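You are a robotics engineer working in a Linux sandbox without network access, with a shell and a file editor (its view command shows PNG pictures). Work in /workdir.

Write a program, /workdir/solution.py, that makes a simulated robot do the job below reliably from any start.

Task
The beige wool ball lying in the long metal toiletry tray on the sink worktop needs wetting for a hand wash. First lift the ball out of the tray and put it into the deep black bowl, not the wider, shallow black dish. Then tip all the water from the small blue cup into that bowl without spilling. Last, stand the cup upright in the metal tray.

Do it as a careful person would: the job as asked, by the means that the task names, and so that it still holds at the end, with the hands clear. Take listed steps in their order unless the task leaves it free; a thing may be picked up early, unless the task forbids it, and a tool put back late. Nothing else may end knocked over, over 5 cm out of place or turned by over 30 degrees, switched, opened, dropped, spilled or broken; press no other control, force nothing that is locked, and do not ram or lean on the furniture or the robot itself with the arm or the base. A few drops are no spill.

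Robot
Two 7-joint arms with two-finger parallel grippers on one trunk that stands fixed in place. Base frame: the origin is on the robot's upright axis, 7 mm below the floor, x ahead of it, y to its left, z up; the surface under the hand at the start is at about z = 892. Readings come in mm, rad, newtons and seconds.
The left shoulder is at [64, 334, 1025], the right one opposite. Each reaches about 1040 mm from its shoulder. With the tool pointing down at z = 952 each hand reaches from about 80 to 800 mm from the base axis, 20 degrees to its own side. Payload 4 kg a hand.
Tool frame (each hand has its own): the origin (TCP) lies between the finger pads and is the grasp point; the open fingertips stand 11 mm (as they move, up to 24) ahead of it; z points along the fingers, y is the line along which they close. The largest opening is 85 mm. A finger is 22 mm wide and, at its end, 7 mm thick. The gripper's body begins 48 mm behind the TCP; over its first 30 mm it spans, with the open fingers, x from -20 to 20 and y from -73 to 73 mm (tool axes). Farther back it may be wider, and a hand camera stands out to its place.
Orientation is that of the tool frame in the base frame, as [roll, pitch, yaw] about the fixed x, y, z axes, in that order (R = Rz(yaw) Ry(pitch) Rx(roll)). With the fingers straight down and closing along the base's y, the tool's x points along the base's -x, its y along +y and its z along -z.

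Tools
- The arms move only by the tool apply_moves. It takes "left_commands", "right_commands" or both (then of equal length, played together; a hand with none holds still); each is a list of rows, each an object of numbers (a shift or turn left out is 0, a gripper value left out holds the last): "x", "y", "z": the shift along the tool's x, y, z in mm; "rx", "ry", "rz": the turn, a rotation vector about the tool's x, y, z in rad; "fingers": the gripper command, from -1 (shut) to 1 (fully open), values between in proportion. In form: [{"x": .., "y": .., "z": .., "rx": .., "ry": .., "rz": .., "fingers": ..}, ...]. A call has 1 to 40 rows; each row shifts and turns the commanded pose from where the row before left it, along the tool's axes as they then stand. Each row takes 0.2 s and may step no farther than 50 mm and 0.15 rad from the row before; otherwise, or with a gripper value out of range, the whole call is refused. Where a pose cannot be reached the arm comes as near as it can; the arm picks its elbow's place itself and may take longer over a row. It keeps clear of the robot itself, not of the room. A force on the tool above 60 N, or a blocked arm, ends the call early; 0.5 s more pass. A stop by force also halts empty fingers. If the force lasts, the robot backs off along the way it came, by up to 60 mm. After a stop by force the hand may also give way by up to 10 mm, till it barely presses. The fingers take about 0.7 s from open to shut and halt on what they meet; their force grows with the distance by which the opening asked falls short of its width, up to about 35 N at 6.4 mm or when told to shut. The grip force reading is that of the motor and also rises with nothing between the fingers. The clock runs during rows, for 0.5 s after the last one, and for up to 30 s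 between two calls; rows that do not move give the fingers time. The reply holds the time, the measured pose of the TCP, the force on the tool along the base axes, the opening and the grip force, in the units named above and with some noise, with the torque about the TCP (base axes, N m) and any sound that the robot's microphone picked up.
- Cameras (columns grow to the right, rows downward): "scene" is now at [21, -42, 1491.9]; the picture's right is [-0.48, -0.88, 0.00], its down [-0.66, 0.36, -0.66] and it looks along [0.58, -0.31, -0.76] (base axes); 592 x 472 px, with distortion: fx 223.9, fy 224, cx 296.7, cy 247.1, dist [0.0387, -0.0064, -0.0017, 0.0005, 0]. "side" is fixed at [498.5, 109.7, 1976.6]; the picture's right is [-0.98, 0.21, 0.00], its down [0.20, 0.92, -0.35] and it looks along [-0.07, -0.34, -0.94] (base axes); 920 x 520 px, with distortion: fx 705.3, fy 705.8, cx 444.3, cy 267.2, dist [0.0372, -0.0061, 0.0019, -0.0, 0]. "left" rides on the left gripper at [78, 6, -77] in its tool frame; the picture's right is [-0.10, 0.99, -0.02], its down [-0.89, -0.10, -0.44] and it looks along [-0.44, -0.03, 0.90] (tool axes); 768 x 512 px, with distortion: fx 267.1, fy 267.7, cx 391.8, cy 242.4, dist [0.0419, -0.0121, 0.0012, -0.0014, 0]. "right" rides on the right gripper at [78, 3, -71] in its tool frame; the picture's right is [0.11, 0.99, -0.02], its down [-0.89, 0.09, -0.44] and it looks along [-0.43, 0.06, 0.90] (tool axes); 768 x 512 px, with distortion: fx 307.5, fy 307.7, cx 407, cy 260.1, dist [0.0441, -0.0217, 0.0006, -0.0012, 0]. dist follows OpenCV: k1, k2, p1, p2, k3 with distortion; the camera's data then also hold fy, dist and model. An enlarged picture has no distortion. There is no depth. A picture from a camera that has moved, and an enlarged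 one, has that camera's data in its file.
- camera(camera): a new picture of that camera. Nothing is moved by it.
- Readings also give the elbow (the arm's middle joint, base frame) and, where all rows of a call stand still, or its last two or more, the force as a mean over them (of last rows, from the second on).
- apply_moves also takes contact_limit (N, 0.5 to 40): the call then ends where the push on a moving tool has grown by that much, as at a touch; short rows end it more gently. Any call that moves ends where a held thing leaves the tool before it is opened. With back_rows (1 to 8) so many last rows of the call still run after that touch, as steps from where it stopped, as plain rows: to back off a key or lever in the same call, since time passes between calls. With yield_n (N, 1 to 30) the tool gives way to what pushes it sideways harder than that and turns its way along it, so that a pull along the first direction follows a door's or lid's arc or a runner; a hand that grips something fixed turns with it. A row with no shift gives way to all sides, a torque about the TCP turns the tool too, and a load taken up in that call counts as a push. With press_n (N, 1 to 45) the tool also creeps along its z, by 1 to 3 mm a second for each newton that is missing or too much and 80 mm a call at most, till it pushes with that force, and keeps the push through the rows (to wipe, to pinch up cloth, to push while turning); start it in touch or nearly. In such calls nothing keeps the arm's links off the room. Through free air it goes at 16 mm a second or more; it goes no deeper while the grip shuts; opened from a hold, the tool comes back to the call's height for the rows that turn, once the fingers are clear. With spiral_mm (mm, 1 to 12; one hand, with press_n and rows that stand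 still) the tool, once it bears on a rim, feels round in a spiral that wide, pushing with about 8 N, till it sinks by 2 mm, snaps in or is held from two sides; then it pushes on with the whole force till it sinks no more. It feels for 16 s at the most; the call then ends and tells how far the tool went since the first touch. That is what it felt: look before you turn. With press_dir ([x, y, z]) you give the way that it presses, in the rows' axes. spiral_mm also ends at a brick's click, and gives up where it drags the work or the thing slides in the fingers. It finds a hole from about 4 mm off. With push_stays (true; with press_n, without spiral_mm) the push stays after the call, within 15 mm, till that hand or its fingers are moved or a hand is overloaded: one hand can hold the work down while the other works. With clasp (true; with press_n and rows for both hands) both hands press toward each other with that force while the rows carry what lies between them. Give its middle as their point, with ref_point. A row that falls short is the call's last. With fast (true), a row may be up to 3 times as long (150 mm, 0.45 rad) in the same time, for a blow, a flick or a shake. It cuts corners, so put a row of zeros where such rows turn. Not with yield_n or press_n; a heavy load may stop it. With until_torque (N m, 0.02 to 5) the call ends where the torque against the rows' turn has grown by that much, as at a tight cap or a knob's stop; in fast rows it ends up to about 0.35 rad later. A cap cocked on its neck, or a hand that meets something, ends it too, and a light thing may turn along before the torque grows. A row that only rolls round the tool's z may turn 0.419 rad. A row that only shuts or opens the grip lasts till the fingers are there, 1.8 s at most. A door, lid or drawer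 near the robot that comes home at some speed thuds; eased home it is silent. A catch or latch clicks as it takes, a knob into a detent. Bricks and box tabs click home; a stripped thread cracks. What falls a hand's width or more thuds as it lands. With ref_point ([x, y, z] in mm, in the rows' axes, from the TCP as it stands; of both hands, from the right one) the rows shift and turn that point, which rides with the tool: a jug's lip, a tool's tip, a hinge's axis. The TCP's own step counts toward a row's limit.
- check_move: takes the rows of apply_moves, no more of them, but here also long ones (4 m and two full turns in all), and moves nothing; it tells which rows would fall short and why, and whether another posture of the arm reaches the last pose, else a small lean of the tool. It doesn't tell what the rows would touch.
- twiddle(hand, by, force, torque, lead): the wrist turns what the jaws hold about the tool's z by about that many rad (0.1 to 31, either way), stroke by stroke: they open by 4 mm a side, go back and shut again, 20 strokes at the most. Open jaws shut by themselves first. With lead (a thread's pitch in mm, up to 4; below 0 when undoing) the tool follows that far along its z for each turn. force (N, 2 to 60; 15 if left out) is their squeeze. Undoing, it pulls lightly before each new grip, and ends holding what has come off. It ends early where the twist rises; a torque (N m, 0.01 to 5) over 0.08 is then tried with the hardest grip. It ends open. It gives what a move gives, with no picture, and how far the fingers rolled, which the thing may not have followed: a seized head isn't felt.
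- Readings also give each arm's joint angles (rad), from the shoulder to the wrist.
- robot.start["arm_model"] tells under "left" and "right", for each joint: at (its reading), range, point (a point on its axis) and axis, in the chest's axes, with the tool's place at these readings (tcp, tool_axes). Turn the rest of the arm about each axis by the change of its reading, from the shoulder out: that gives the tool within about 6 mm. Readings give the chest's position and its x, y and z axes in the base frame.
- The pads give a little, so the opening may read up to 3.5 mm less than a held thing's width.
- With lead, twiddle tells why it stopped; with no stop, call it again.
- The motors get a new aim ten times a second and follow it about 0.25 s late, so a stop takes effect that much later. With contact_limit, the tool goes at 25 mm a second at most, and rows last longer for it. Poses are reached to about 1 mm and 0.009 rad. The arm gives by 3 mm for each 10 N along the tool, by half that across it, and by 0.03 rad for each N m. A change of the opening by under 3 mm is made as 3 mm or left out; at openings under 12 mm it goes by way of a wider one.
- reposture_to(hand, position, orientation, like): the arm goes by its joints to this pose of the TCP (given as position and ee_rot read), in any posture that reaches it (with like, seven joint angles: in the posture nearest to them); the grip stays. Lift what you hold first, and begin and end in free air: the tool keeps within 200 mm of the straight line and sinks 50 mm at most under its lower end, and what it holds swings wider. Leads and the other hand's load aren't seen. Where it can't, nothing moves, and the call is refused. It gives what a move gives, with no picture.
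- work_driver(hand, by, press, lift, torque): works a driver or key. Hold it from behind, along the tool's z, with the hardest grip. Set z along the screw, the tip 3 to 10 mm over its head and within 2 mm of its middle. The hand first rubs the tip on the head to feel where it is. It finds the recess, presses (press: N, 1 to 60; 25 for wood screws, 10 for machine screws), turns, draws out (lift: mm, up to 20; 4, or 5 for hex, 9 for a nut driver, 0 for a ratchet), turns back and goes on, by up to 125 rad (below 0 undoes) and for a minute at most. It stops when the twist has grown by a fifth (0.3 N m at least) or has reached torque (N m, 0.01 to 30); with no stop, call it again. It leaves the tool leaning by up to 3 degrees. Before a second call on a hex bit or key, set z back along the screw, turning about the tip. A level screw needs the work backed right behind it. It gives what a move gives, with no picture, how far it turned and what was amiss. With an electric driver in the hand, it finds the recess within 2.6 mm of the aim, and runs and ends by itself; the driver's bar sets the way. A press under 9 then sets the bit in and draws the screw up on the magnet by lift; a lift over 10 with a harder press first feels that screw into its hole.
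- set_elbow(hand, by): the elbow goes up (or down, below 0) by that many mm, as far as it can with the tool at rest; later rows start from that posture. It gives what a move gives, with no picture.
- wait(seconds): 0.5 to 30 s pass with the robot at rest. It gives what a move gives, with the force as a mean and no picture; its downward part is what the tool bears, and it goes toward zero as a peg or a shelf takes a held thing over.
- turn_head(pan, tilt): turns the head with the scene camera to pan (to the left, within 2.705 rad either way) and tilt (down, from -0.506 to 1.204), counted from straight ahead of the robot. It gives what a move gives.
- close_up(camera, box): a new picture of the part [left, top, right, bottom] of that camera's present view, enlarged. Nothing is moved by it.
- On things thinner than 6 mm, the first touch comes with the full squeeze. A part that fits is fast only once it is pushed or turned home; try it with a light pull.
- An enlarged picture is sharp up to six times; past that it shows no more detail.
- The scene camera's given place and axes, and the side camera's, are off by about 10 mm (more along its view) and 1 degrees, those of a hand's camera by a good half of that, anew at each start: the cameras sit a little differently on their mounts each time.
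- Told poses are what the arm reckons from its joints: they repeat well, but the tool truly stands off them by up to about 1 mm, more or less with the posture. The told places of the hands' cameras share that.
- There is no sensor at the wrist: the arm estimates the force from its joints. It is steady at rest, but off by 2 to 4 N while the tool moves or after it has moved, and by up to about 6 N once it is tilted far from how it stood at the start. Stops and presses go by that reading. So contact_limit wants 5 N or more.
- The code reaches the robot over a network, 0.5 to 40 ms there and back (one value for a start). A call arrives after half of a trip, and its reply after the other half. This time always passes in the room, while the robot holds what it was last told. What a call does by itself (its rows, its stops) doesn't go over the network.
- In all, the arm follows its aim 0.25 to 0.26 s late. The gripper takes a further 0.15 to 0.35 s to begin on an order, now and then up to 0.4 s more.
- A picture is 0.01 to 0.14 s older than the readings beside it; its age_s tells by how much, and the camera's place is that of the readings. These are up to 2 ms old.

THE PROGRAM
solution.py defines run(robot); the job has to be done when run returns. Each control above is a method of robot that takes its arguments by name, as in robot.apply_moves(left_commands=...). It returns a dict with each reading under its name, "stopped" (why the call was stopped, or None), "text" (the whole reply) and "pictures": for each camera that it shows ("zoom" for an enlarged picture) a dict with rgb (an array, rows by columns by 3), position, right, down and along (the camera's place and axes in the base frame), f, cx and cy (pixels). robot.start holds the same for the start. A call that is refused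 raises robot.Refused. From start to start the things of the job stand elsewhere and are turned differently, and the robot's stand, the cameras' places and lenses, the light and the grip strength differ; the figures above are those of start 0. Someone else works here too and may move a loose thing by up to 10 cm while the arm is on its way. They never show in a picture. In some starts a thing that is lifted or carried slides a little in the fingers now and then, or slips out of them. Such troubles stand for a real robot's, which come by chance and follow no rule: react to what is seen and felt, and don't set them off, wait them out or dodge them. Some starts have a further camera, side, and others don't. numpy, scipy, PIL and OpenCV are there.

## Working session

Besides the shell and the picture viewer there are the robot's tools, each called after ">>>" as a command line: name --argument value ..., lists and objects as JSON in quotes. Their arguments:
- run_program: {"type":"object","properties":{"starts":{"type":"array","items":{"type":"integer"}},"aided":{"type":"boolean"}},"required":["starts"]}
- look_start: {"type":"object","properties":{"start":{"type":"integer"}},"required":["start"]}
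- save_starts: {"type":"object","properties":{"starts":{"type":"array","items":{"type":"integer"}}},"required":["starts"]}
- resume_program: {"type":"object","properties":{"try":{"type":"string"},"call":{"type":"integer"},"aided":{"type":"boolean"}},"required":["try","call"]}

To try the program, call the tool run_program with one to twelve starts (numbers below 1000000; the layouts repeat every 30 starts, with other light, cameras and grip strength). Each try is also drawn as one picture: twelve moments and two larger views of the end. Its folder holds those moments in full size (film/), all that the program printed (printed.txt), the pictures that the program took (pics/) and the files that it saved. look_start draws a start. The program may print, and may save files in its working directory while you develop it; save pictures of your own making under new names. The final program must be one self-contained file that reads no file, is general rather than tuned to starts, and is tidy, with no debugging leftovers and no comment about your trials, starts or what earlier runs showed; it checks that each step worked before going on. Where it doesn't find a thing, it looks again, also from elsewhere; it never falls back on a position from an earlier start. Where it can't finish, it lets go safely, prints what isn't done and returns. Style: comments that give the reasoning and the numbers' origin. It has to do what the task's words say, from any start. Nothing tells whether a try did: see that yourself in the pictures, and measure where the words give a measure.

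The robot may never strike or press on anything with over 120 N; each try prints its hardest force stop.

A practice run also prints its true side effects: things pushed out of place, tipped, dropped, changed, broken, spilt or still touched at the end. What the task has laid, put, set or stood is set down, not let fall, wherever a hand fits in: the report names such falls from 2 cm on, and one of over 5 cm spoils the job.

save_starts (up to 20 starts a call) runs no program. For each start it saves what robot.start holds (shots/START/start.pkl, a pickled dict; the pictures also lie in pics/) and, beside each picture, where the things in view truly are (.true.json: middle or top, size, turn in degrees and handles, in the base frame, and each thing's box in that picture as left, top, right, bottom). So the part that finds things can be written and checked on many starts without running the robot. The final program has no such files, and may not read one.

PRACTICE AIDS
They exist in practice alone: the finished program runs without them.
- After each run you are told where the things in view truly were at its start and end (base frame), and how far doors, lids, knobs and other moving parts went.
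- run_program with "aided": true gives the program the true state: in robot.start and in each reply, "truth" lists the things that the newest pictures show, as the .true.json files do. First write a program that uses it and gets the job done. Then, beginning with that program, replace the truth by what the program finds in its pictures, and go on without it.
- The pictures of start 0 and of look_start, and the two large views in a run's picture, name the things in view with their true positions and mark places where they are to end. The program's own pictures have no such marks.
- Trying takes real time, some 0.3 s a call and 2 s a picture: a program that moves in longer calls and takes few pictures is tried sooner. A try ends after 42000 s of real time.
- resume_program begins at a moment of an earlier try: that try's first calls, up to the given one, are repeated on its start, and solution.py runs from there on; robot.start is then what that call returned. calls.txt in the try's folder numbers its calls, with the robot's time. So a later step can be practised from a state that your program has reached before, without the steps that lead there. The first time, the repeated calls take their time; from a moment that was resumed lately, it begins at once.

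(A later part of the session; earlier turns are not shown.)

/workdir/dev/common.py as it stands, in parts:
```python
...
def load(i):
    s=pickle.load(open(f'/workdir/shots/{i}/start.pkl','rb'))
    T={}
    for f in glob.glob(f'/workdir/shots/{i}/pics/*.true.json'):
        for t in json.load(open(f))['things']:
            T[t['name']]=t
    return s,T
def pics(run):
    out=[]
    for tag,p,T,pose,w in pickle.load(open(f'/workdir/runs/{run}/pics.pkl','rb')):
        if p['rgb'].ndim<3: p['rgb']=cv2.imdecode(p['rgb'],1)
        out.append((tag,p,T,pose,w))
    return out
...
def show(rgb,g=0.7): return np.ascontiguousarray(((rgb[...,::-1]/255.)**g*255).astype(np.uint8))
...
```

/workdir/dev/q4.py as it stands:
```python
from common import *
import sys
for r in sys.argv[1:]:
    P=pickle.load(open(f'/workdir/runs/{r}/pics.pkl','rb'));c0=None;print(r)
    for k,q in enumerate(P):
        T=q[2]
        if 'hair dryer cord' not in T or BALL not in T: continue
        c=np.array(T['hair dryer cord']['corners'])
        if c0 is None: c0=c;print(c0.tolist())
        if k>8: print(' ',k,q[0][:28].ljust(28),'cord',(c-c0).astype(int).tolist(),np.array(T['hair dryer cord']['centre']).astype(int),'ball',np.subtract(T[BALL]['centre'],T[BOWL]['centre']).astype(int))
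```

```bash
sed -n 800,1161p /workdir/solution.py
```

```text
        down = Pose(spot + (FLOOR + radius + 2) * UP - 7 * R[:, 2], R)
        # The hand comes in flatter than it ends, so that it ducks under the cord.
        stop = Pose(bowl.mouth + (radius + 30) * UP - bowl.size * ahead, aim(heading, 35))
        entry = Pose(bowl.mouth + 20 * (UP - level(heading - roll)), aim(heading, 42) @ rolled)
        # The cup is tipped toward the wall, so the ball is least in its way at the front right.
        cost = ((heading + side + 135) / 70) ** 2 + roll / 100
        yield cost, [stop, entry, shifted(down, 20, 5), down]


def ways_to_cup(scene):
    """Across the cup and deep down its wall, with the fingertips 6 mm above the worktop."""
    for heading in range(-110, 1, 10):
        grasp = Pose(scene.cup.foot + 21 * UP - 4 * level(heading), aim(heading, CUP_TILT))
        yield 0, [shifted(grasp, 40, 110), shifted(grasp, 25, 30), grasp]


def ways_to_pour(scene, hold):
    """Into the bowl, round, and straight out again; `hold` is the cup's foot in the tool frame."""
    bowl = scene.bowl
    for heading in range(-90, -14, 15):
        # From 60 mm before the rim the camera sees the bowl past the cup, which is 30 mm above it.
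        ahead = level(heading)
        stop = Pose(bowl.mouth + 55 * UP - (bowl.size + 60) * ahead, aim(heading, CUP_TILT))
        for cost, poses in tippings(scene, hold, heading):
            over = at_height(poses[0].p, max(stop.p[2], poses[0].p[2] + 5)) - 25 * ahead
            yield cost, [stop, Pose(over, stop.R), *poses, shifted(stop, up=20)]


def tippings(scene, hold, heading):
    """For the better spots in the bowl: a cost, and poses that tip the cup there by 120 degrees.

    It tips about its own middle, ahead and a little to the left: straight ahead would swing the
    hand up into the cord, and farther left down onto the rim. The hand keeps its heading, so that
    the wrist does most of the work by rolling. At each angle the cup is as low as bowl and ball
    allow, since water splashes the more the farther it falls.
    """
    cup, bowl, ball = scene.cup, scene.bowl, scene.ball
    upright, toward = aim(heading, CUP_TILT), level(heading + 35)
    turns = turn(np.cross(UP, toward) * np.radians(np.arange(0, 121, 5))[:, None]) @ upright
    turns = turn(UP * np.radians(heading - heading_of(turns[:, :, 2].T))[:, None]) @ turns
    # Hand and cup as spheres with 6 mm to spare, in tool axes from the cup's middle.
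    middle = hold + cup.height / 2 * UP @ upright
    lip = (cup.size * toward + cup.height / 2 * UP) @ upright
    hand = hand_spheres(2 * cup.size)
    rings = [(cup.size - 1) * circle(18) + side * (cup.height / 2 - 2) * UP for side in (-1, 1)]
    body = np.vstack([hand[:, :3] - middle, np.vstack(rings) @ upright])
    radii = np.r_[hand[:, 3], [2] * 36] + 6

    spots = np.vstack([at_height(bowl.foot, 0) + share * bowl.size * circle(12)
                       for share in (0.1, 0.2, 0.3, 0.4)])
    spheres = spots[:, None, None] + body @ turns.swapaxes(1, 2)  # by spot, angle and sphere
    out = norm((spheres - bowl.foot)[..., :2])
    inside_and_out = bowl.size * np.vstack([bowl.PROFILE, (1.6, 0.1)]).T
    ground = scene.top + np.interp(np.clip(bowl.size, out - radii, out + radii), *inside_and_out)
    overlap = (radii + ball.size) ** 2 - norm((spheres - ball.centre)[..., :2]) ** 2
    on_ball = np.where(overlap > 0, ball.centre[2] + np.sqrt(np.abs(overlap)), 0)
    heights = (np.maximum(ground + radii, on_ball) - spheres[..., 2]).max(-1)
    middles = spots[:, None] + heights[..., None] * UP

    # The water runs out between 15 and 60 degrees. It should leave the lip low down, well inside
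    # the rim and beside the ball, from which it would bounce.
    lips = middles + turns @ lip
    drop = lips[:, 4:12, 2].mean(1) - bowl.mouth[2]
    inside = (bowl.size - norm((lips[:, 3:] - bowl.foot)[..., :2])).min(1)
    beside = (norm((lips[:, 3:13] - ball.centre)[..., :2]) - ball.size).min(1)
    costs = drop / 10 + (np.maximum(0, 35 - inside) ** 2 + np.maximum(0, 15 - beside) ** 2) / 100
    for spot in np.argsort(costs)[:15]:
        yield costs[spot], [Pose(p - R @ middle, R) for p, R in zip(middles[spot], turns)]


def ways_into_tray(scene, hold):
    """To the middle of the free half, where the fingers fit between its end and the toiletries."""
    tray = scene.tray
    spot = tray.foot + tray.size / 4 * tray.axes[:, 0] + FLOOR * UP
    for heading in range(-40, 21, 5):
        R = aim(heading, CUP_TILT)
        down = Pose(spot - R @ hold, R)
        # From 240 mm before the spot the camera sees the tray past the cup.
        stop = Pose(at_height(spot, scene.bowl.mouth[2] + 60) - 240 * level(heading), R)
        yield 0, [stop, shifted(down, 80, 70), shifted(down, up=35), down]


# ---------------------------------------------------------------- the job

# Places for the hand from which its camera overlooks the worktop, 200 mm or more above it and on
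# the sink's side of the cord: x, y, z, heading and tilt.
LOOKOUTS = [Pose(np.array(place, float), aim(heading, tilt)) for *place, heading, tilt in (
    (330, -140, 1230, -30, 38),  # down at the worktop
    (340, -130, 1220, -50, 12), (410, -130, 1210, -63, 33),  # at its front, past the fingers
    (440, -150, 1220, -46, 72), (555, -35, 1190, -54, 72),  # across at the cord
    (525, 15, 1190, -45, 47),  # with the bright sink behind both fingers
    (600, -80, 1200, -10, 48))]  # toward the wall


class Job:
    """The steps, all done by one hand. Each checks its result and can be begun again."""

    def __init__(self, robot):
        self.robot, self.scene = robot, Scene()
        self.arm = self.idle = None  # the arm that works and the other one
        self.troubles = Trouble, robot.Refused
        self.attempt = 0  # at the present step
        # The thing in the hand, the pose at which it was taken, and its foot in the tool frame.
        self.load = self.home = self.hold = None
        self.looks_of_cup = []  # its bareness at each look while it was held
        self.splashed = False  # whether it fell before it was seen empty

    def insist(self, step):
        """Tries a step till it has worked, six times at most; tells whether it did."""
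        for self.attempt in range(6):
            try:
                step()
                return True
            except self.troubles as trouble:
                print(f"Trouble: {trouble}")
                if step == self.pour and self.load and not self.arm.grips:
                    self.splashed = True
                self.let_go()
        return False

    # ------------------------------------------------------------ the steps

    def find_worktop(self):
        """The head starts turned toward the work; the next attempts look to both sides of that."""
        if self.attempt:
            pan, tilt = self.robot.start["head pan, tilt"]
            self.robot.turn_head(pan=pan + 0.2 * self.attempt * (-1) ** self.attempt, tilt=tilt)
        view = View(self.robot.camera(camera="scene")["pictures"]["scene"])
        hands, stand = find_stand(view)
        self.arm, self.idle = (Arm(self.robot, hand, stand) for hand in hands)

    def get_ready(self):
        """The idle hand makes room. The other may start by the cord: it draws back, then aside."""
        def shift(arm, place, roll, pace):
            ways = [(abs(angle) / 2, [Pose(np.array(place, float), arm.pose.R @ turn(angle * UP))])
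                    for angle in np.linspace(-roll, roll, 5)]  # rolls keep the wrist off its end
            arm.follow(arm.choose(ways, own_body(stand)), pace)

        (x, y, z), stand = self.arm.pose.p, self.arm.stand
        shift(self.idle, stand.p + stand.R @ (330, 400 * SIDES[self.idle.hand], 1220), 1.2, 40)
        if x > 420:
            # So far ahead the cord passes beside the hand, and a knuckle would hook it. Rising
            # sheds it from a finger; a step away by the knuckle's width frees the wrist.
            away = -35 if cord_on_left(self.look()) else 35
            shift(self.arm, (x, y, 1210), 0.5, 20)
            y += away
            shift(self.arm, (x, y, 1210), 0.5, 20)
        shift(self.arm, (min(x, 320), y, max(z, 1210)), 0.5, 20)
        shift(self.arm, (350, -130, 1220), 1.2, 40)
        self.arm.reposture(LOOKOUTS[0])

    def survey(self):
        self.scene.take_in(self.look_round())

    def move_ball(self):
        arm, scene, ball, bowl = self.arm, self.scene, self.scene.ball, self.scene.bowl
        self.find_again(ball, bowl)
        if bowl.holds(ball):
            return
        # Squeezed to half its width (some 20 N) the wool is firm; in a light grip it can bounce.
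        self.pick_up(ball, lambda: ways_to_ball(scene), squeeze=ball.size)
        arm.follow([shifted(self.home, 70, 70)], 25)
        stop, entry, above, down = self.approach(bowl, lambda: ways_into_bowl(scene))
        arm.follow([stop, entry], 20)
        self.mind_bowl()
        arm.follow([above], 20)
        arm.follow([down], 10, touch=7)
        if arm.pose.p[2] > down.p[2] + 15:
            raise Trouble("the ball didn't get down to the bowl's floor")
        self.release([above, entry, stop])
        view = self.look()
        scene.track(bowl, [view])
        scene.track(ball, [view])
        if not bowl.holds(ball):
            raise Trouble("the ball isn't in the bowl")

    def pour(self):
        arm, scene, cup, bowl = self.arm, self.scene, self.scene.cup, self.scene.bowl
        self.find_again(cup, bowl)
        self.pick_up(cup, lambda: ways_to_cup(scene), CUP_SQUEEZE)
        self.need_firm_hold()
        stop, over, *poses, away = self.approach(
            bowl, lambda: ways_to_pour(scene, self.hold), GENTLE, loose=0)
        self.need_firm_hold()
        arm.follow([stop, over], GENTLE)
        self.mind_bowl()
        arm.follow(poses[:1], GENTLE)
        try:
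            arm.follow(poses[1:], 45)  # in one brisk turn, so that nothing dribbles down the cup
        except Trouble:  # from midway the hand fits out of the bowl only the way it came
            reached = np.argmin([span(arm.pose, pose) for pose in poses])
            arm.follow(poses[reached::-1] + [over, stop])
            raise
        arm.follow([away], BRISK)  # the cup's mouth is up again before it passes the rim
        self.check_hold()
        if self.looks_of_cup[-1] < min(self.looks_of_cup) + 0.35:
            raise Trouble("there is still water in the cup")

    def stand_cup(self):
        arm, scene, cup, tray = self.arm, self.scene, self.scene.cup, self.scene.tray
        if not self.load:
            self.find_again(cup, tray)
            if tray.holds(cup):
                return
            self.pick_up(cup, lambda: ways_to_cup(scene), CUP_SQUEEZE)
        _, near, above, down = self.approach(tray, lambda: ways_into_tray(scene, self.hold), BRISK)
        arm.follow([near, above], BRISK)
        if not arm.follow([shifted(down, up=-15)], 5, touch=6):
            raise Trouble("the cup didn't meet the tray's floor")
        self.check_hold()
        if cup.foot[2] > scene.top + FLOOR + 10:  # on the rim it would be 14 mm above the floor
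            raise Trouble("the cup stopped above the tray's floor")
        self.release([shifted(arm.pose, 25, 30), near, shifted(near, 20, 40)], BRISK)
        scene.track(cup, [self.look()])  # its outline fits only if it stands upright
        if not tray.holds(cup):
            raise Trouble("the cup doesn't stand inside the tray")

    # ------------------------------------------------------------ looking

    def look(self, past_hand=True):
        picture = self.robot.camera(camera=self.arm.hand)["pictures"][self.arm.hand]
        blind = []
        if past_hand:
            blind = [sphere + (0, 0, 0, 5) for sphere in hand_spheres(self.arm.reading("width"))
                     if sphere[2] > -90]  # the rest is behind the camera
            blind += [(0, 0, 3, self.load.size + 8)] if self.load else []
        return View(picture, self.arm.pose, self.scene.mount, blind, self.arm.stand)

    def look_round(self):
        """Views from all lookouts; the next attempts take them from a little elsewhere."""
        views, shift = [], self.attempt % 3 * np.array([0, -12, 8])
        self.arm.raise_elbow()
        for place, R in LOOKOUTS:
            self.arm.follow([Pose(place + shift, R)])
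            views.append(self.look())
        return views

    def find_again(self, thing, goal):
        """After a trouble: looks for the thing from here, or next for both from the lookouts."""
        if self.attempt == 1:
            self.scene.track(thing, [self.look()])
        elif self.attempt > 1:
            views = self.look_round()
            self.scene.track(goal, views)
            self.scene.track(thing, views, reach=500)

    def approach(self, thing, ways, pace=40, loose=LOOSE):
        """Goes to the best way's stop and looks for the thing, anew if it has been moved.

        Gives the way on from there, fitted to what it saw, with room to open by `loose` mm.
        """
        arm, scene = self.arm, self.scene
        opening = 2 * self.load.size + loose if self.load else OPEN
        shunned = obstacles(scene, *([scene.cup] if thing is scene.ball else []))
        shunned += own_body(arm.stand)
        for _ in range(3):
            paths = [(cost, route(arm.pose, way[0]) + way) for cost, way in ways()]
            arm.follow(arm.choose(paths, shunned, opening)[:3], pace)
            if self.load:
                self.check_hold()
            scene.track(thing, [self.look()])
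            onward = [(cost, way) for cost, way in ways() if span(arm.pose, way[0]) < 20]
            if onward:
                return arm.choose(onward, shunned, opening)
        raise Trouble(f"the {thing.NAME} doesn't stay in its place")

    def mind_bowl(self):
        """A last look before the hand dips in; its load hides much of the rim, but not a move."""
        bowl = self.scene.bowl
        if norm(self.scene.seek(bowl, [self.look()]).foot - bowl.foot) > 15:
            raise Trouble("the bowl has moved")

    # ------------------------------------------------------------ holding

    def pick_up(self, thing, ways, squeeze):
        """Grips the thing `squeeze` mm narrower than it is, and lifts it off its ground."""
        arm, scene = self.arm, self.scene
        arm.raise_elbow()
        arm.fingers(OPEN)
        _, near, grasp = self.approach(thing, ways)
        arm.follow([near])
        before = thing.foot
        scene.track(thing, [self.look()])
        scene.adjust()
        shift = thing.foot - before
        if norm(shift) > 15:
            raise Trouble(f"the {thing.NAME} has moved")
        if arm.follow([Pose(pose.p + shift, pose.R) for pose in (near, grasp)], 10, touch=10):
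            raise Trouble(f"the hand touched something on its way to the {thing.NAME}")
        arm.fingers(2 * thing.size - squeeze)
        scene.displace(thing, thing.foot)
        self.load, self.home = thing, arm.pose
        self.note_hold()
        if thing is scene.cup:  # how large it looks while it still stands is the gauge for a slide
            thing.numbers = Cup.fitted([self.look(past_hand=False)], thing.numbers, (5, 5, 0, 2),
                                       reaches=NEAR_REACHES).checked().numbers
            self.note_hold()
        arm.follow([shifted(self.home, up=25)], 10)
        self.check_hold()

    def note_hold(self):
        self.hold = (self.load.foot - self.arm.pose.p) @ self.arm.pose.R

    def check_hold(self):
        """Feels that the load is there, and sees how the cup sits and what is in it."""
        pose, cup = self.arm.pose, self.scene.cup
        if not self.arm.grips:
            raise Trouble(f"the {self.load.NAME} isn't in the hand")
        if self.load is cup:
            view, expected = self.look(past_hand=False), pose.p + pose.R @ self.hold
            cup.numbers = Cup.fitted([view], np.r_[expected, cup.size], (5, 5, 10, 0),
                                     reaches=NEAR_REACHES).checked(BONUS).numbers
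            # Less is within the error. Taken for higher than it is, the cup would scrape the bowl.
            if norm(cup.foot - expected - 2 * UP) > 5:
                self.note_hold()
            self.looks_of_cup.append(cup.bareness(view))
            cup.numbers[:3] = pose.p + pose.R @ self.hold

    def need_firm_hold(self):
        """The pads overlap the cup's wall by 24 mm; a full cup wants two thirds of that."""
        if (self.home.p + self.home.R @ self.hold)[2] < self.scene.top - 8:
            raise Trouble("the cup has slid down in the fingers")

    def release(self, way_out, pace=20):
        """Opens only a little, so that the fingers touch nothing beside the load."""
        if self.load:
            self.scene.displace(self.load, self.arm.pose.p + self.arm.pose.R @ self.hold)
            self.arm.fingers(2 * self.load.size + LOOSE)
            self.load = None
        self.arm.follow(way_out, pace)

    def let_go(self):
        """After a trouble: sets what is still held down where it was taken, and backs off."""
        arm = self.arm
        if self.scene.cord is None:  # the hand has not come down yet
            return
        clear = self.scene.bowl.mouth[2] + 65  # at this height a load passes over the bowl
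        if self.load and arm.grips:
            with suppress(*self.troubles):
                if norm((arm.pose.p - self.home.p)[:2]) > 10:
                    over = Pose(at_height(self.home.p, clear), self.home.R)
                    arm.follow(route(arm.pose, over) + [over, shifted(self.home, up=30)], GENTLE)
            with suppress(*self.troubles):
                arm.follow([Pose(at_height(arm.pose.p, self.home.p[2] - 2), arm.pose.R)], 4, 6)
        with suppress(*self.troubles):
            self.release([shifted(arm.pose, 25, 30),
                          shifted(arm.pose, 40, max(30, clear - 20 - arm.pose.p[2]))])


def run(robot):
    job = Job(robot)
    steps = [(job.find_worktop, "find the worktop"),
             (job.get_ready, "bring the hand over the worktop"),
             (job.survey, "find the things"),
             (job.move_ball, "put the ball into the bowl"),
             (job.pour, "tip the water into the bowl"),
             (job.stand_cup, "stand the cup in the tray")]
    while steps and job.insist(steps[0][0]):
        steps.pop(0)
    print("Not done: " + ", ".join(name for _, name in steps) if steps else "All steps are done.")
    if job.splashed:
        print("The cup fell before it was emptied, so some of the water may have been spilt.")
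```

```bash
cd /workdir/dev; python3 q4.py 068_start50 068_start80 | cut -c1-190; cat common.py; cat > q7.py <<'E'
from common import *
import sys
r=sys.argv[1];ks=list(map(int,sys.argv[2:]))
P=pickle.load(open(f'/workdir/runs/{r}/pics.pkl','rb'))
o=[cv2.putText(cv2.resize(show(cv2.imdecode(P[k][1]['rgb'],1)),(600,400)),f'{k} {P[k][0]}',(4,16),0,.5,(0,255,255)) for k in ks]
while len(o)%3:o.append(0*o[0])
cv2.imwrite('z.png',np.vstack([np.hstack(o[k:k+3]) for k in range(0,len(o),3)]))
E
python3 q7.py 068_start20 9 10 11 12 13 16 18 19 21
```

```text
068_start50
[[673.0, -381.0, 1518.0], [673.0, -381.0, 1518.0], [224.0, -295.0, 922.0], [225.0, -301.0, 421.0]]
  9 move_ball.approach           cord [[0, 0, 0], [0, 0, 0], [0, 0, 0], [0, 0, 0]] [ 362 -321  999] ball [ -3  97 103]
  10 move_ball.mind_bowl          cord [[0, 0, 0], [0, 0, 0], [0, 0, 0], [0, 0, 0]] [ 362 -321  999] ball [11 12 60]
  11 move_ball                    cord [[-2, 0, 0], [-2, 0, 0], [0, -2, -3], [1, -4, -2]] [ 360 -322  999] ball [ -2 -20  -4]
  12 pour.pick_up.approach        cord [[-2, 0, 0], [-2, 0, 0], [0, -2, -3], [1, -4, -2]] [ 360 -322  999] ball [ -2 -20  -4]
  13 pour.pick_up                 cord [[-2, 0, 0], [-2, 0, 0], [0, -2, -3], [1, -4, -2]] [ 360 -322  999] ball [ -2 -20  -4]
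  14 pour.pick_up                 cord [[-2, 0, 0], [-2, 0, 0], [0, -2, -3], [1, -4, -2]] [ 360 -322  999] ball [ -2 -20  -4]
  15 pour.pick_up.check_hold      cord [[-2, 0, 0], [-2, 0, 0], [0, -2, -3], [1, -4, -2]] [ 360 -322  999] ball [ -2 -20  -4]
  16 pour.approach.check_hold     cord [[-2, 0, 0], [-2, 0, 0], [0, -2, -3], [1, -4, -2]] [ 360 -322  999] ball [ -2 -20  -4]
  17 pour.approach                cord [[-2, 0, 0], [-2, 0, 0], [0, -2, -3], [1, -4, -2]] [ 360 -322  999] ball [ -2 -20  -4]
  18 pour.mind_bowl               cord [[-2, 1, 0], [-2, 1, 0], [-1, -1, -1], [-1, -1, -1]] [ 361 -325  998] ball [ -2 -20  -4]
  19 pour.check_hold              cord [[-5, 2, 0], [-5, 2, 0], [-1, -19, -6], [-2, -15, 518]] [ 359 -333  997] ball [ -2 -20  -4]
  20 stand_cup.approach.check_hol cord [[-5, 2, 0], [-5, 2, 0], [-1, -19, -6], [-2, -15, 518]] [ 359 -333  997] ball [ -2 -20  -4]
  21 stand_cup.approach           cord [[-5, 2, 0], [-5, 2, 0], [-1, -19, -6], [-2, -15, 518]] [ 359 -333  997] ball [ -2 -20  -4]
  22 stand_cup.check_hold         cord [[-5, 2, 0], [-5, 2, 0], [-1, -19, -6], [-2, -15, 518]] [ 359 -333  997] ball [ -2 -20  -4]
  23 stand_cup                    cord [[-5, 2, 0], [-5, 2, 0], [-1, -19, -6], [-2, -15, 518]] [ 359 -333  997] ball [ -2 -20  -4]
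068_start80
[[673.0, -381.0, 1518.0], [673.0, -381.0, 1518.0], [224.0, -279.0, 923.0], [226.0, -293.0, 422.0]]
  9 move_ball.approach           cord [[0, 0, 0], [0, 0, 0], [0, 0, 0], [0, 0, 0]] [ 361 -312 1001] ball [ 21  94 108]
  10 move_ball.mind_bowl          cord [[0, 0, 0], [0, 0, 0], [0, 0, 0], [0, 0, 0]] [ 361 -312 1001] ball [13  8 60]
  11 move_ball                    cord [[-2, 0, 0], [-2, 0, 0], [0, -1, -1], [-1, 0, -1]] [ 361 -312 1001] ball [ -9 -27  -4]
  12 pour.pick_up.approach        cord [[-2, 0, 0], [-2, 0, 0], [0, -1, -1], [-1, 0, -1]] [ 361 -312 1001] ball [ -9 -27  -4]
  13 pour.pick_up                 cord [[-2, 0, 0], [-2, 0, 0], [0, -1, -1], [-1, 0, -1]] [ 361 -312 1001] ball [ -9 -27  -4]
  14 pour.pick_up                 cord [[-2, 0, 0], [-2, 0, 0], [0, -1, -1], [-1, 0, -1]] [ 361 -312 1001] ball [ -9 -27  -4]
  15 pour.pick_up.check_hold      cord [[-2, 0, 0], [-2, 0, 0], [0, -1, -1], [-1, 0, -1]] [ 361 -312 1001] ball [ -9 -27  -4]
  16 pour.find_again              cord [[-2, 0, 0], [-2, 0, 0], [0, -1, -1], [-1, 0, -1]] [ 361 -312 1001] ball [ -9 -27  -4]
  17 pour.pick_up.approach        cord [[-2, 0, 0], [-2, 0, 0], [0, -1, -1], [-1, 0, -1]] [ 361 -312 1001] ball [ -9 -27  -4]
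  18 pour.pick_up                 cord [[-2, 0, 0], [-2, 0, 0], [0, -1, -1], [-1, 0, -1]] [ 361 -312 1001] ball [ -9 -27  -4]
  19 pour.pick_up                 cord [[-2, 0, 0], [-2, 0, 0], [0, -1, -1], [-1, 0, -1]] [ 361 -312 1001] ball [ -9 -27  -4]
  20 pour.pick_up.check_hold      cord [[-2, 0, 0], [-2, 0, 0], [0, -1, -1], [-1, 0, -1]] [ 361 -312 1001] ball [ -9 -27  -4]
  21 pour.approach.check_hold     cord [[-2, 0, 0], [-2, 0, 0], [0, -1, -1], [-1, 0, -1]] [ 361 -312 1001] ball [ -9 -27  -4]
  22 pour.approach                cord [[-2, 0, 0], [-2, 0, 0], [0, -1, -1], [-1, 0, -1]] [ 361 -312 1001] ball [ -9 -27  -4]
  23 pour.mind_bowl               cord [[-2, 0, 0], [-2, 0, 0], [0, -1, -1], [-1, 0, -1]] [ 361 -312 1001] ball [ -9 -27  -4]
  24 pour.check_hold              cord [[-2, 0, 0], [-2, 0, 0], [0, -1, -1], [-1, 0, -1]] [ 361 -312 1001] ball [ -8 -27  -3]
  25 stand_cup.approach.check_hol cord [[-2, 0, 0], [-2, 0, 0], [0, -1, -1], [-1, 0, -1]] [ 361 -312 1001] ball [ -8 -27  -4]
  26 stand_cup.approach           cord [[-2, 0, 0], [-2, 0, 0], [0, -1, -1], [-1, 0, -1]] [ 361 -312 1001] ball [ -8 -27  -4]
  27 stand_cup.check_hold         cord [[-2, 0, 0], [-2, 0, 0], [0, -1, -1], [-1, 0, -1]] [ 361 -312 1001] ball [ -8 -27  -4]
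  28 stand_cup                    cord [[-2, 0, 0], [-2, 0, 0], [0, -1, -1], [-1, 0, -1]] [ 361 -312 1001] ball [ -8 -27  -4]
import pickle, json, glob, os, numpy as np, cv2
def load(i):
    s=pickle.load(open(f'/workdir/shots/{i}/start.pkl','rb'))
    T={}
    for f in glob.glob(f'/workdir/shots/{i}/pics/*.true.json'):
        for t in json.load(open(f))['things']:
            T[t['name']]=t
    return s,T
def pics(run):
    out=[]
    for tag,p,T,pose,w in pickle.load(open(f'/workdir/runs/{run}/pics.pkl','rb')):
        if p['rgb'].ndim<3: p['rgb']=cv2.imdecode(p['rgb'],1)
        out.append((tag,p,T,pose,w))
    return out
RUNS=[f'014_start{i}' for i in (5,6,8,9,10,11,12,13,15,16,18,19)]
def proj(p,P):
    R=np.array([p['right'],p['down'],p['along']]);K=np.array([[p['f'],0,p['cx']],[0,p.get('fy',p['f']),p['cy']],[0,0,1]])
    return cv2.projectPoints((np.reshape(P,(-1,3))-p['position'])@R.T,np.zeros(3),np.zeros(3),K,np.array(p.get('dist',[0]*5),float))[0][:,0]
def show(rgb,g=0.7): return np.ascontiguousarray(((rgb[...,::-1]/255.)**g*255).astype(np.uint8))
def crop(im,c,w): return cv2.getRectSubPix(im,(int(w),int(w*2/3)),tuple(map(float,c)))
BALL,BOWL,CUP,TRAY='wool dryer ball','black bowl','detergent cup','silver tray'
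SHOTS=sorted(int(d) for d in os.listdir('/workdir/shots'))
def cordline(T):
    c=np.array(T['hair dryer cord']['corners']);top=T[BOWL]['foot_top_z'][0]
    return c[np.argmin(np.abs(c[:,2]-top+45))],c[np.argmax(c[:,2])]
RUNS+=[f'020_start{i}' for i in (38,68,98,128,36,66,96,126,156)]

def cordcurve(T):
    a,b=cordline(T);z=T[BOWL]['foot_top_z'][0]+np.arange(0,501,100)[:,None]
    return a+(z-a[2])*(b-a)/(b-a)[2]+np.array([[-30,-5,11,17,14,2]]).T*(1,0,0)
```

View /workdir/runs/068_start20/film.png

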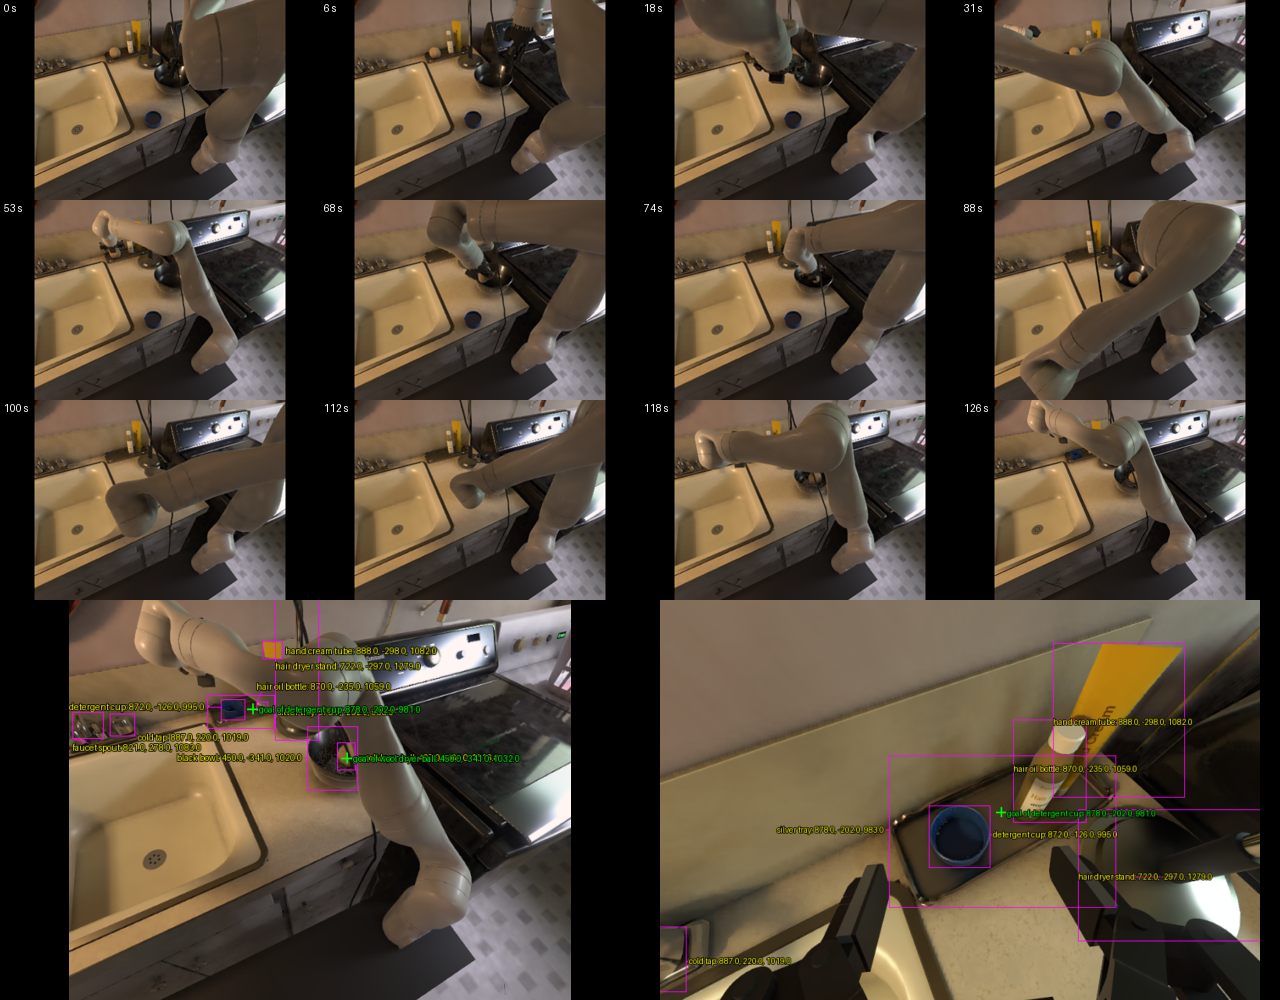

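View /workdir/dev/z.png

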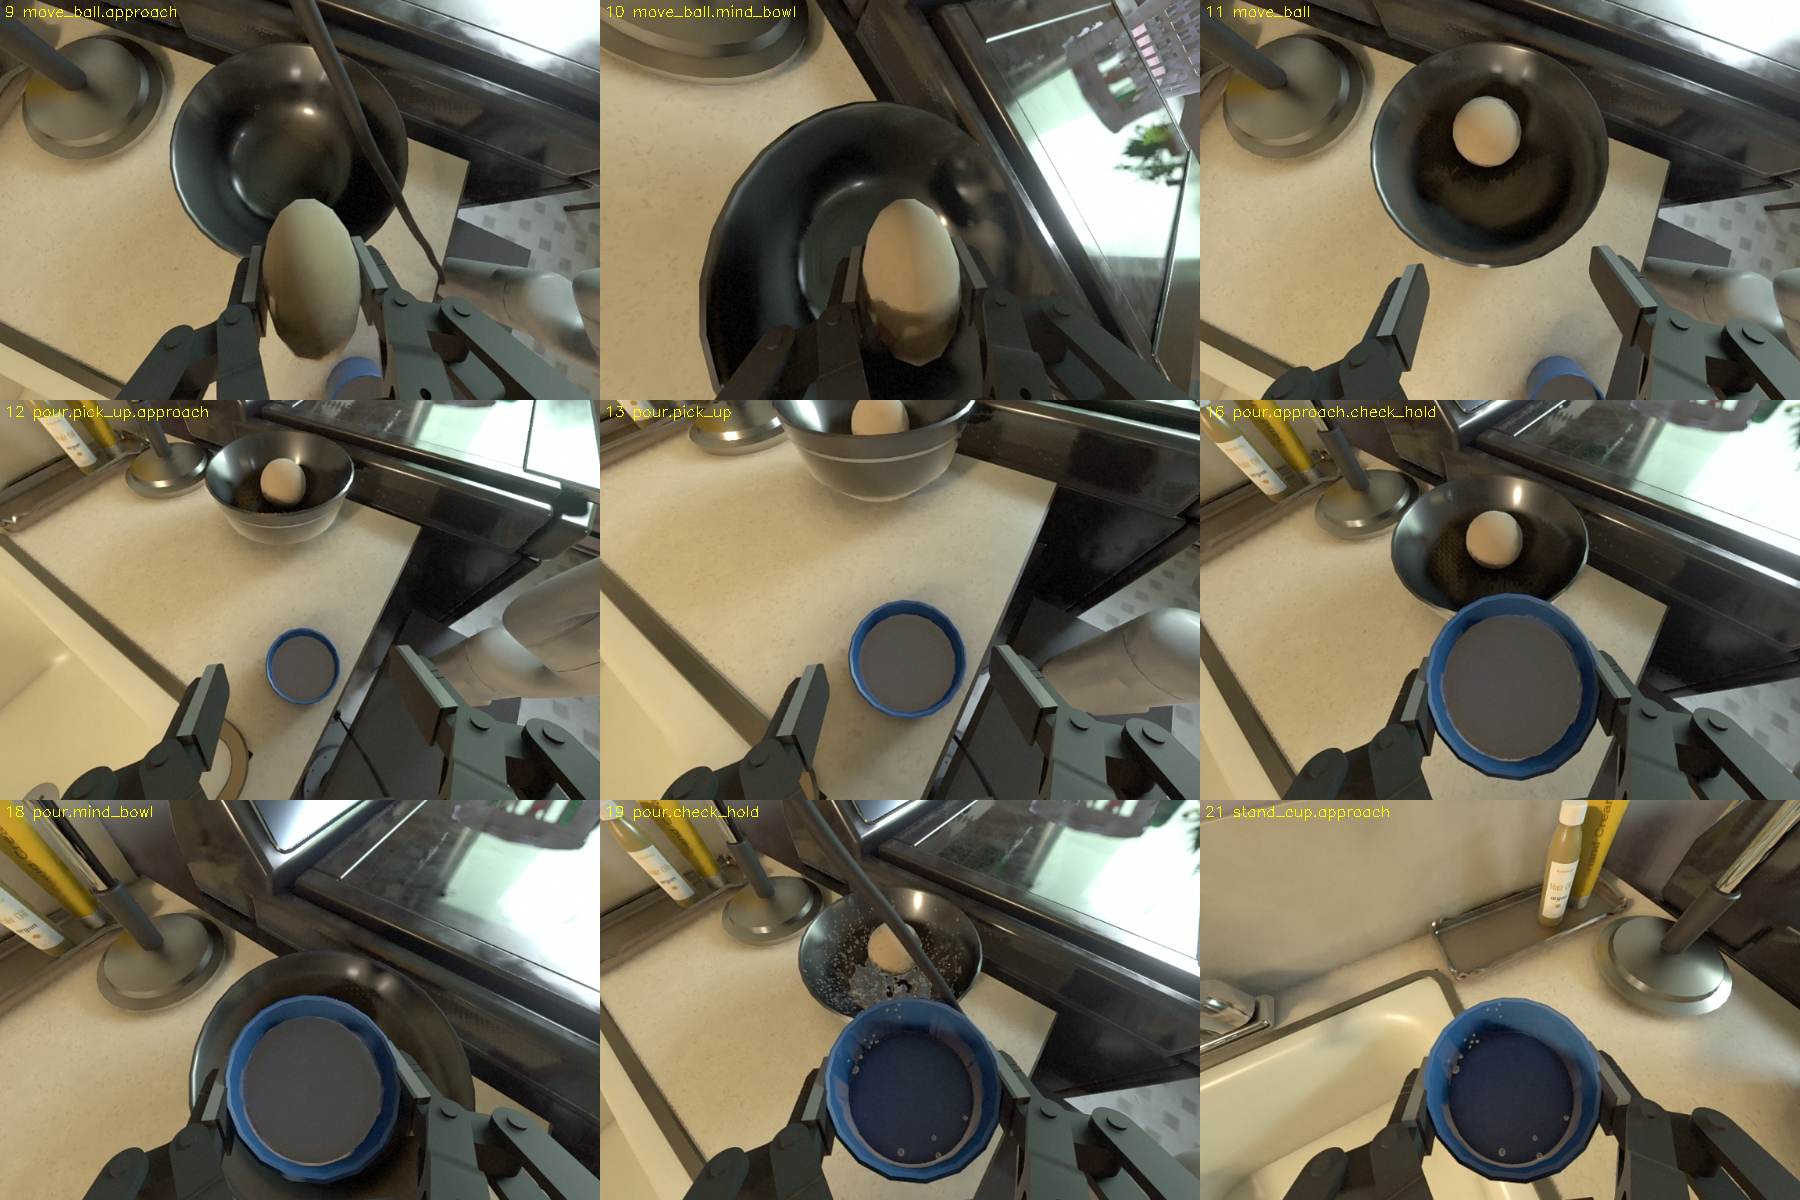

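```bash
cd /workdir/dev; cut -c1-220 ../runs/068_start20/log.txt | grep -n -E 'plan|cord|Trouble' | head -30; echo; cut -c1-220 ../runs/068_start50/log.txt | grep -n -E 'plan|cord|Trouble' | head -30; cat src/z_dev.py
```

```text
3:  plan: #3 of 4/5 cost 0.9 head 11 tilt 0 room [152.  93.] play 0.19 miss 0.0 travel 0.8
5:  plan: #0 of 5/5 cost 1.0 head 16 tilt 0 room [149.  91.] play 0.18 miss 0.0 travel 0.7
7:  plan: #0 of 3/5 cost 2.8 head 21 tilt 0 room [140.  89.] play 0.13 miss 0.0 travel 1.1
26:cord [ 428 -329  174  -25  -26    0] 22.792456
31:  plan: #67 of 29/96 cost 0.3 head -10 tilt 45 room [107.  28.  53. 107. 131. 257. 183.] play 0.70 miss 0.0 travel 1.3
35:  plan: #0 of 1/1 cost 0.1 head -10 tilt 45 room [106.  28.  54. 106. 132. 266. 316.] play 0.70 miss 0.0 travel 0.4
43:  plan: #176 of 80/288 cost 11.5 head -60 tilt 36 room [  7.  40. 105.  12. 240. 171.] play 0.50 miss 0.0 travel 2.9
47:  plan: #32 of 13/36 cost 11.2 head -60 tilt 36 room [  7. 165. 428.  12. 240. 171.] play 0.50 miss 0.0 travel 1.2
61:  plan: #6 of 5/12 cost 3.6 head -50 tilt 55 room [ 50. 239. 501.  49.  70.  54.] play 0.09 miss 0.0 travel 1.6
65:  plan: #0 of 1/1 cost 3.3 head -50 tilt 55 room [157. 373. 621. 133.  70.  54.] play 0.09 miss 0.0 travel 0.6
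75:  plan: #52 of 56/90 cost 11.8 head -45 tilt 55 room [ 17. 159. 423.  12.  83.  70.] play 0.17 miss 0.0 travel 8.0
81:  plan: #7 of 13/15 cost 11.0 head -45 tilt 47 room [ 17. 159. 423.  12. 131. 105.] play 0.35 miss 0.0 travel 7.1
92:  plan: #4 of 9/13 cost 0.5 head -20 tilt 55 room [ 78.  32.  44.  92. 132.  98.] play 0.38 miss 0.0 travel 2.4
98:  plan: #0 of 1/1 cost 0.2 head -20 tilt 55 room [123.  32.  44. 114. 216. 152.] play 0.84 miss 0.0 travel 1.0

3:  plan: #2 of 4/5 cost 0.7 head -90 tilt 0 room [172. 115.] play 0.18 miss 0.0 travel 0.5
5:  plan: #0 of 5/5 cost 0.9 head 90 tilt 0 room [161. 103.] play 0.19 miss 0.0 travel 0.8
7:  plan: #0 of 3/5 cost 2.5 head 1 tilt 0 room [148.  96.] play 0.13 miss 0.0 travel 1.2
26:cord [ 431 -331  178  -34  -26    0] 20.673954
31:  plan: #67 of 29/96 cost 0.3 head -10 tilt 45 room [108.  28.  53. 108. 131. 256. 182.] play 0.71 miss 0.0 travel 1.3
35:  plan: #0 of 1/1 cost 0.1 head -10 tilt 45 room [108.  28.  52. 107. 131. 266. 312.] play 0.70 miss 0.0 travel 0.4
43:  plan: #104 of 80/288 cost 11.8 head -90 tilt 36 room [  7.  39. 102.  10. 247. 187.] play 0.23 miss 0.0 travel 3.0
47:  plan: #32 of 19/36 cost 11.4 head -90 tilt 36 room [  7. 147. 411.  10. 252. 189.] play 0.23 miss 0.0 travel 1.2
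61:  plan: #6 of 6/12 cost 2.4 head -50 tilt 55 room [ 49. 167. 431.  85.  68.  50.] play 0.12 miss 0.0 travel 1.5
65:  plan: #0 of 1/1 cost 2.4 head -50 tilt 55 room [156. 371. 619. 126.  68.  50.] play 0.12 miss 0.0 travel 0.6
75:  plan: #46 of 55/90 cost 11.1 head -45 tilt 55 room [ 13. 156. 420.  10.  83.  67.] play 0.19 miss 0.0 travel 7.9
81:  plan: #1 of 14/15 cost 10.7 head -45 tilt 47 room [ 12. 156. 420.  10. 131. 104.] play 0.35 miss 0.0 travel 7.0
92:  plan: #4 of 9/13 cost 0.5 head -20 tilt 55 room [ 79.  32.  44.  92. 132.  99.] play 0.38 miss 0.0 travel 2.4
98:  plan: #0 of 1/1 cost 0.2 head -20 tilt 55 room [121.  32.  43. 112. 217. 153.] play 0.83 miss 0.0 travel 1.0


import pickle, sys, time, traceback
np.set_printoptions(precision=2,suppress=True,linewidth=200)
LOG=[];INFO={};PICS=[];TRUTH={}
NAMES=dict(ball='wool dryer ball',bowl='black bowl',cup='detergent cup',tray='silver tray')
def dev(*a): LOG.append(' '.join(map(str,a)))
_look,_run,_insist,_track,_letgo=Job.look,run,Job.insist,Scene.track,Job.let_go
class Spy:
    def __init__(s,r): s.r=r
    def __getattr__(s,n):
        f=getattr(s.r,n)
        if n not in('apply_moves','set_elbow') or getattr(s.r,'__class__').__name__=='Fake': return f
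        def g(**k):
            r=f(**k);h=k.get('hand') or ('left' if 'left_commands' in k else 'right');dev('      @',n[:3],h[0],len(k.get(h+'_commands',[])),r['time'],np.array(r[h+'_joint angles']),np.array(r[h+'_elbow']).round());return r
        return g
    def camera(s,**k):
        s.last=s.r.camera(**k);TRUTH.update({t['name']:t for t in s.last.get('truth',[])});return s.last
def look(self,past_hand=True):
    v=_look(self,past_hand);arm=self.arm;p=dict(self.robot.last['pictures'][arm.hand]);p['rgb']=cv2.imencode('.png',p['rgb'])[1]
    names=[f.name for f in traceback.extract_stack()];tag='.'.join(names[len(names)-names[::-1].index('insist'):-1])
    PICS.append((tag,p,dict(TRUTH),tuple(arm.pose),float(arm.reading('width')),v.mount.copy(),self.load and self.load.size,{n:getattr(self.scene,n) and getattr(self.scene,n).numbers.copy() for n in NAMES}))
    dev(len(PICS)-1,tag,arm.reply['time'],'w',arm.reading('width'),arm.reading('finger_force'),'F',arm.reading('contact_force'),'p',arm.pose.p.round())
    return v
def err(t):
    T=TRUTH.get(NAMES[t.NAME])
    return T and (t.centre-placed(INFO['stand'],T['centre'],np.eye(3)).p).round(1)
def track(self,thing,*a,**k):
    _track(self,thing,*a,**k);LOG[-1]+=f' err {err(thing)}'
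def insist(self,step):
    t=time.process_time();ok=_insist(self,step);S=self.scene;INFO['stand']=self.arm and self.arm.stand
    dev('==',step.__name__,ok,'t',self.arm.reply['time'],'cpu %.1f'%(time.process_time()-t),'top',S.top)
    if step.__name__=="survey" and ok and PICS: dev('  ',*[f'{n} {t.numbers.round(1)} {t.score:.2f} {err(t)}' for n in NAMES for t in [getattr(S,n)]])
    return ok
def let_go(self): dev('TROUBLE',sys.exc_info()[1]);_letgo(self)
Job.look,Job.insist,Scene.track,Job.let_go=look,insist,track,let_go
def run(robot):
    try: _run(Spy(robot))
    finally:
        if PICS: pickle.dump(PICS,open('pics.pkl','wb'));open('log.txt','w').write('\n'.join(LOG)+'\n')
```

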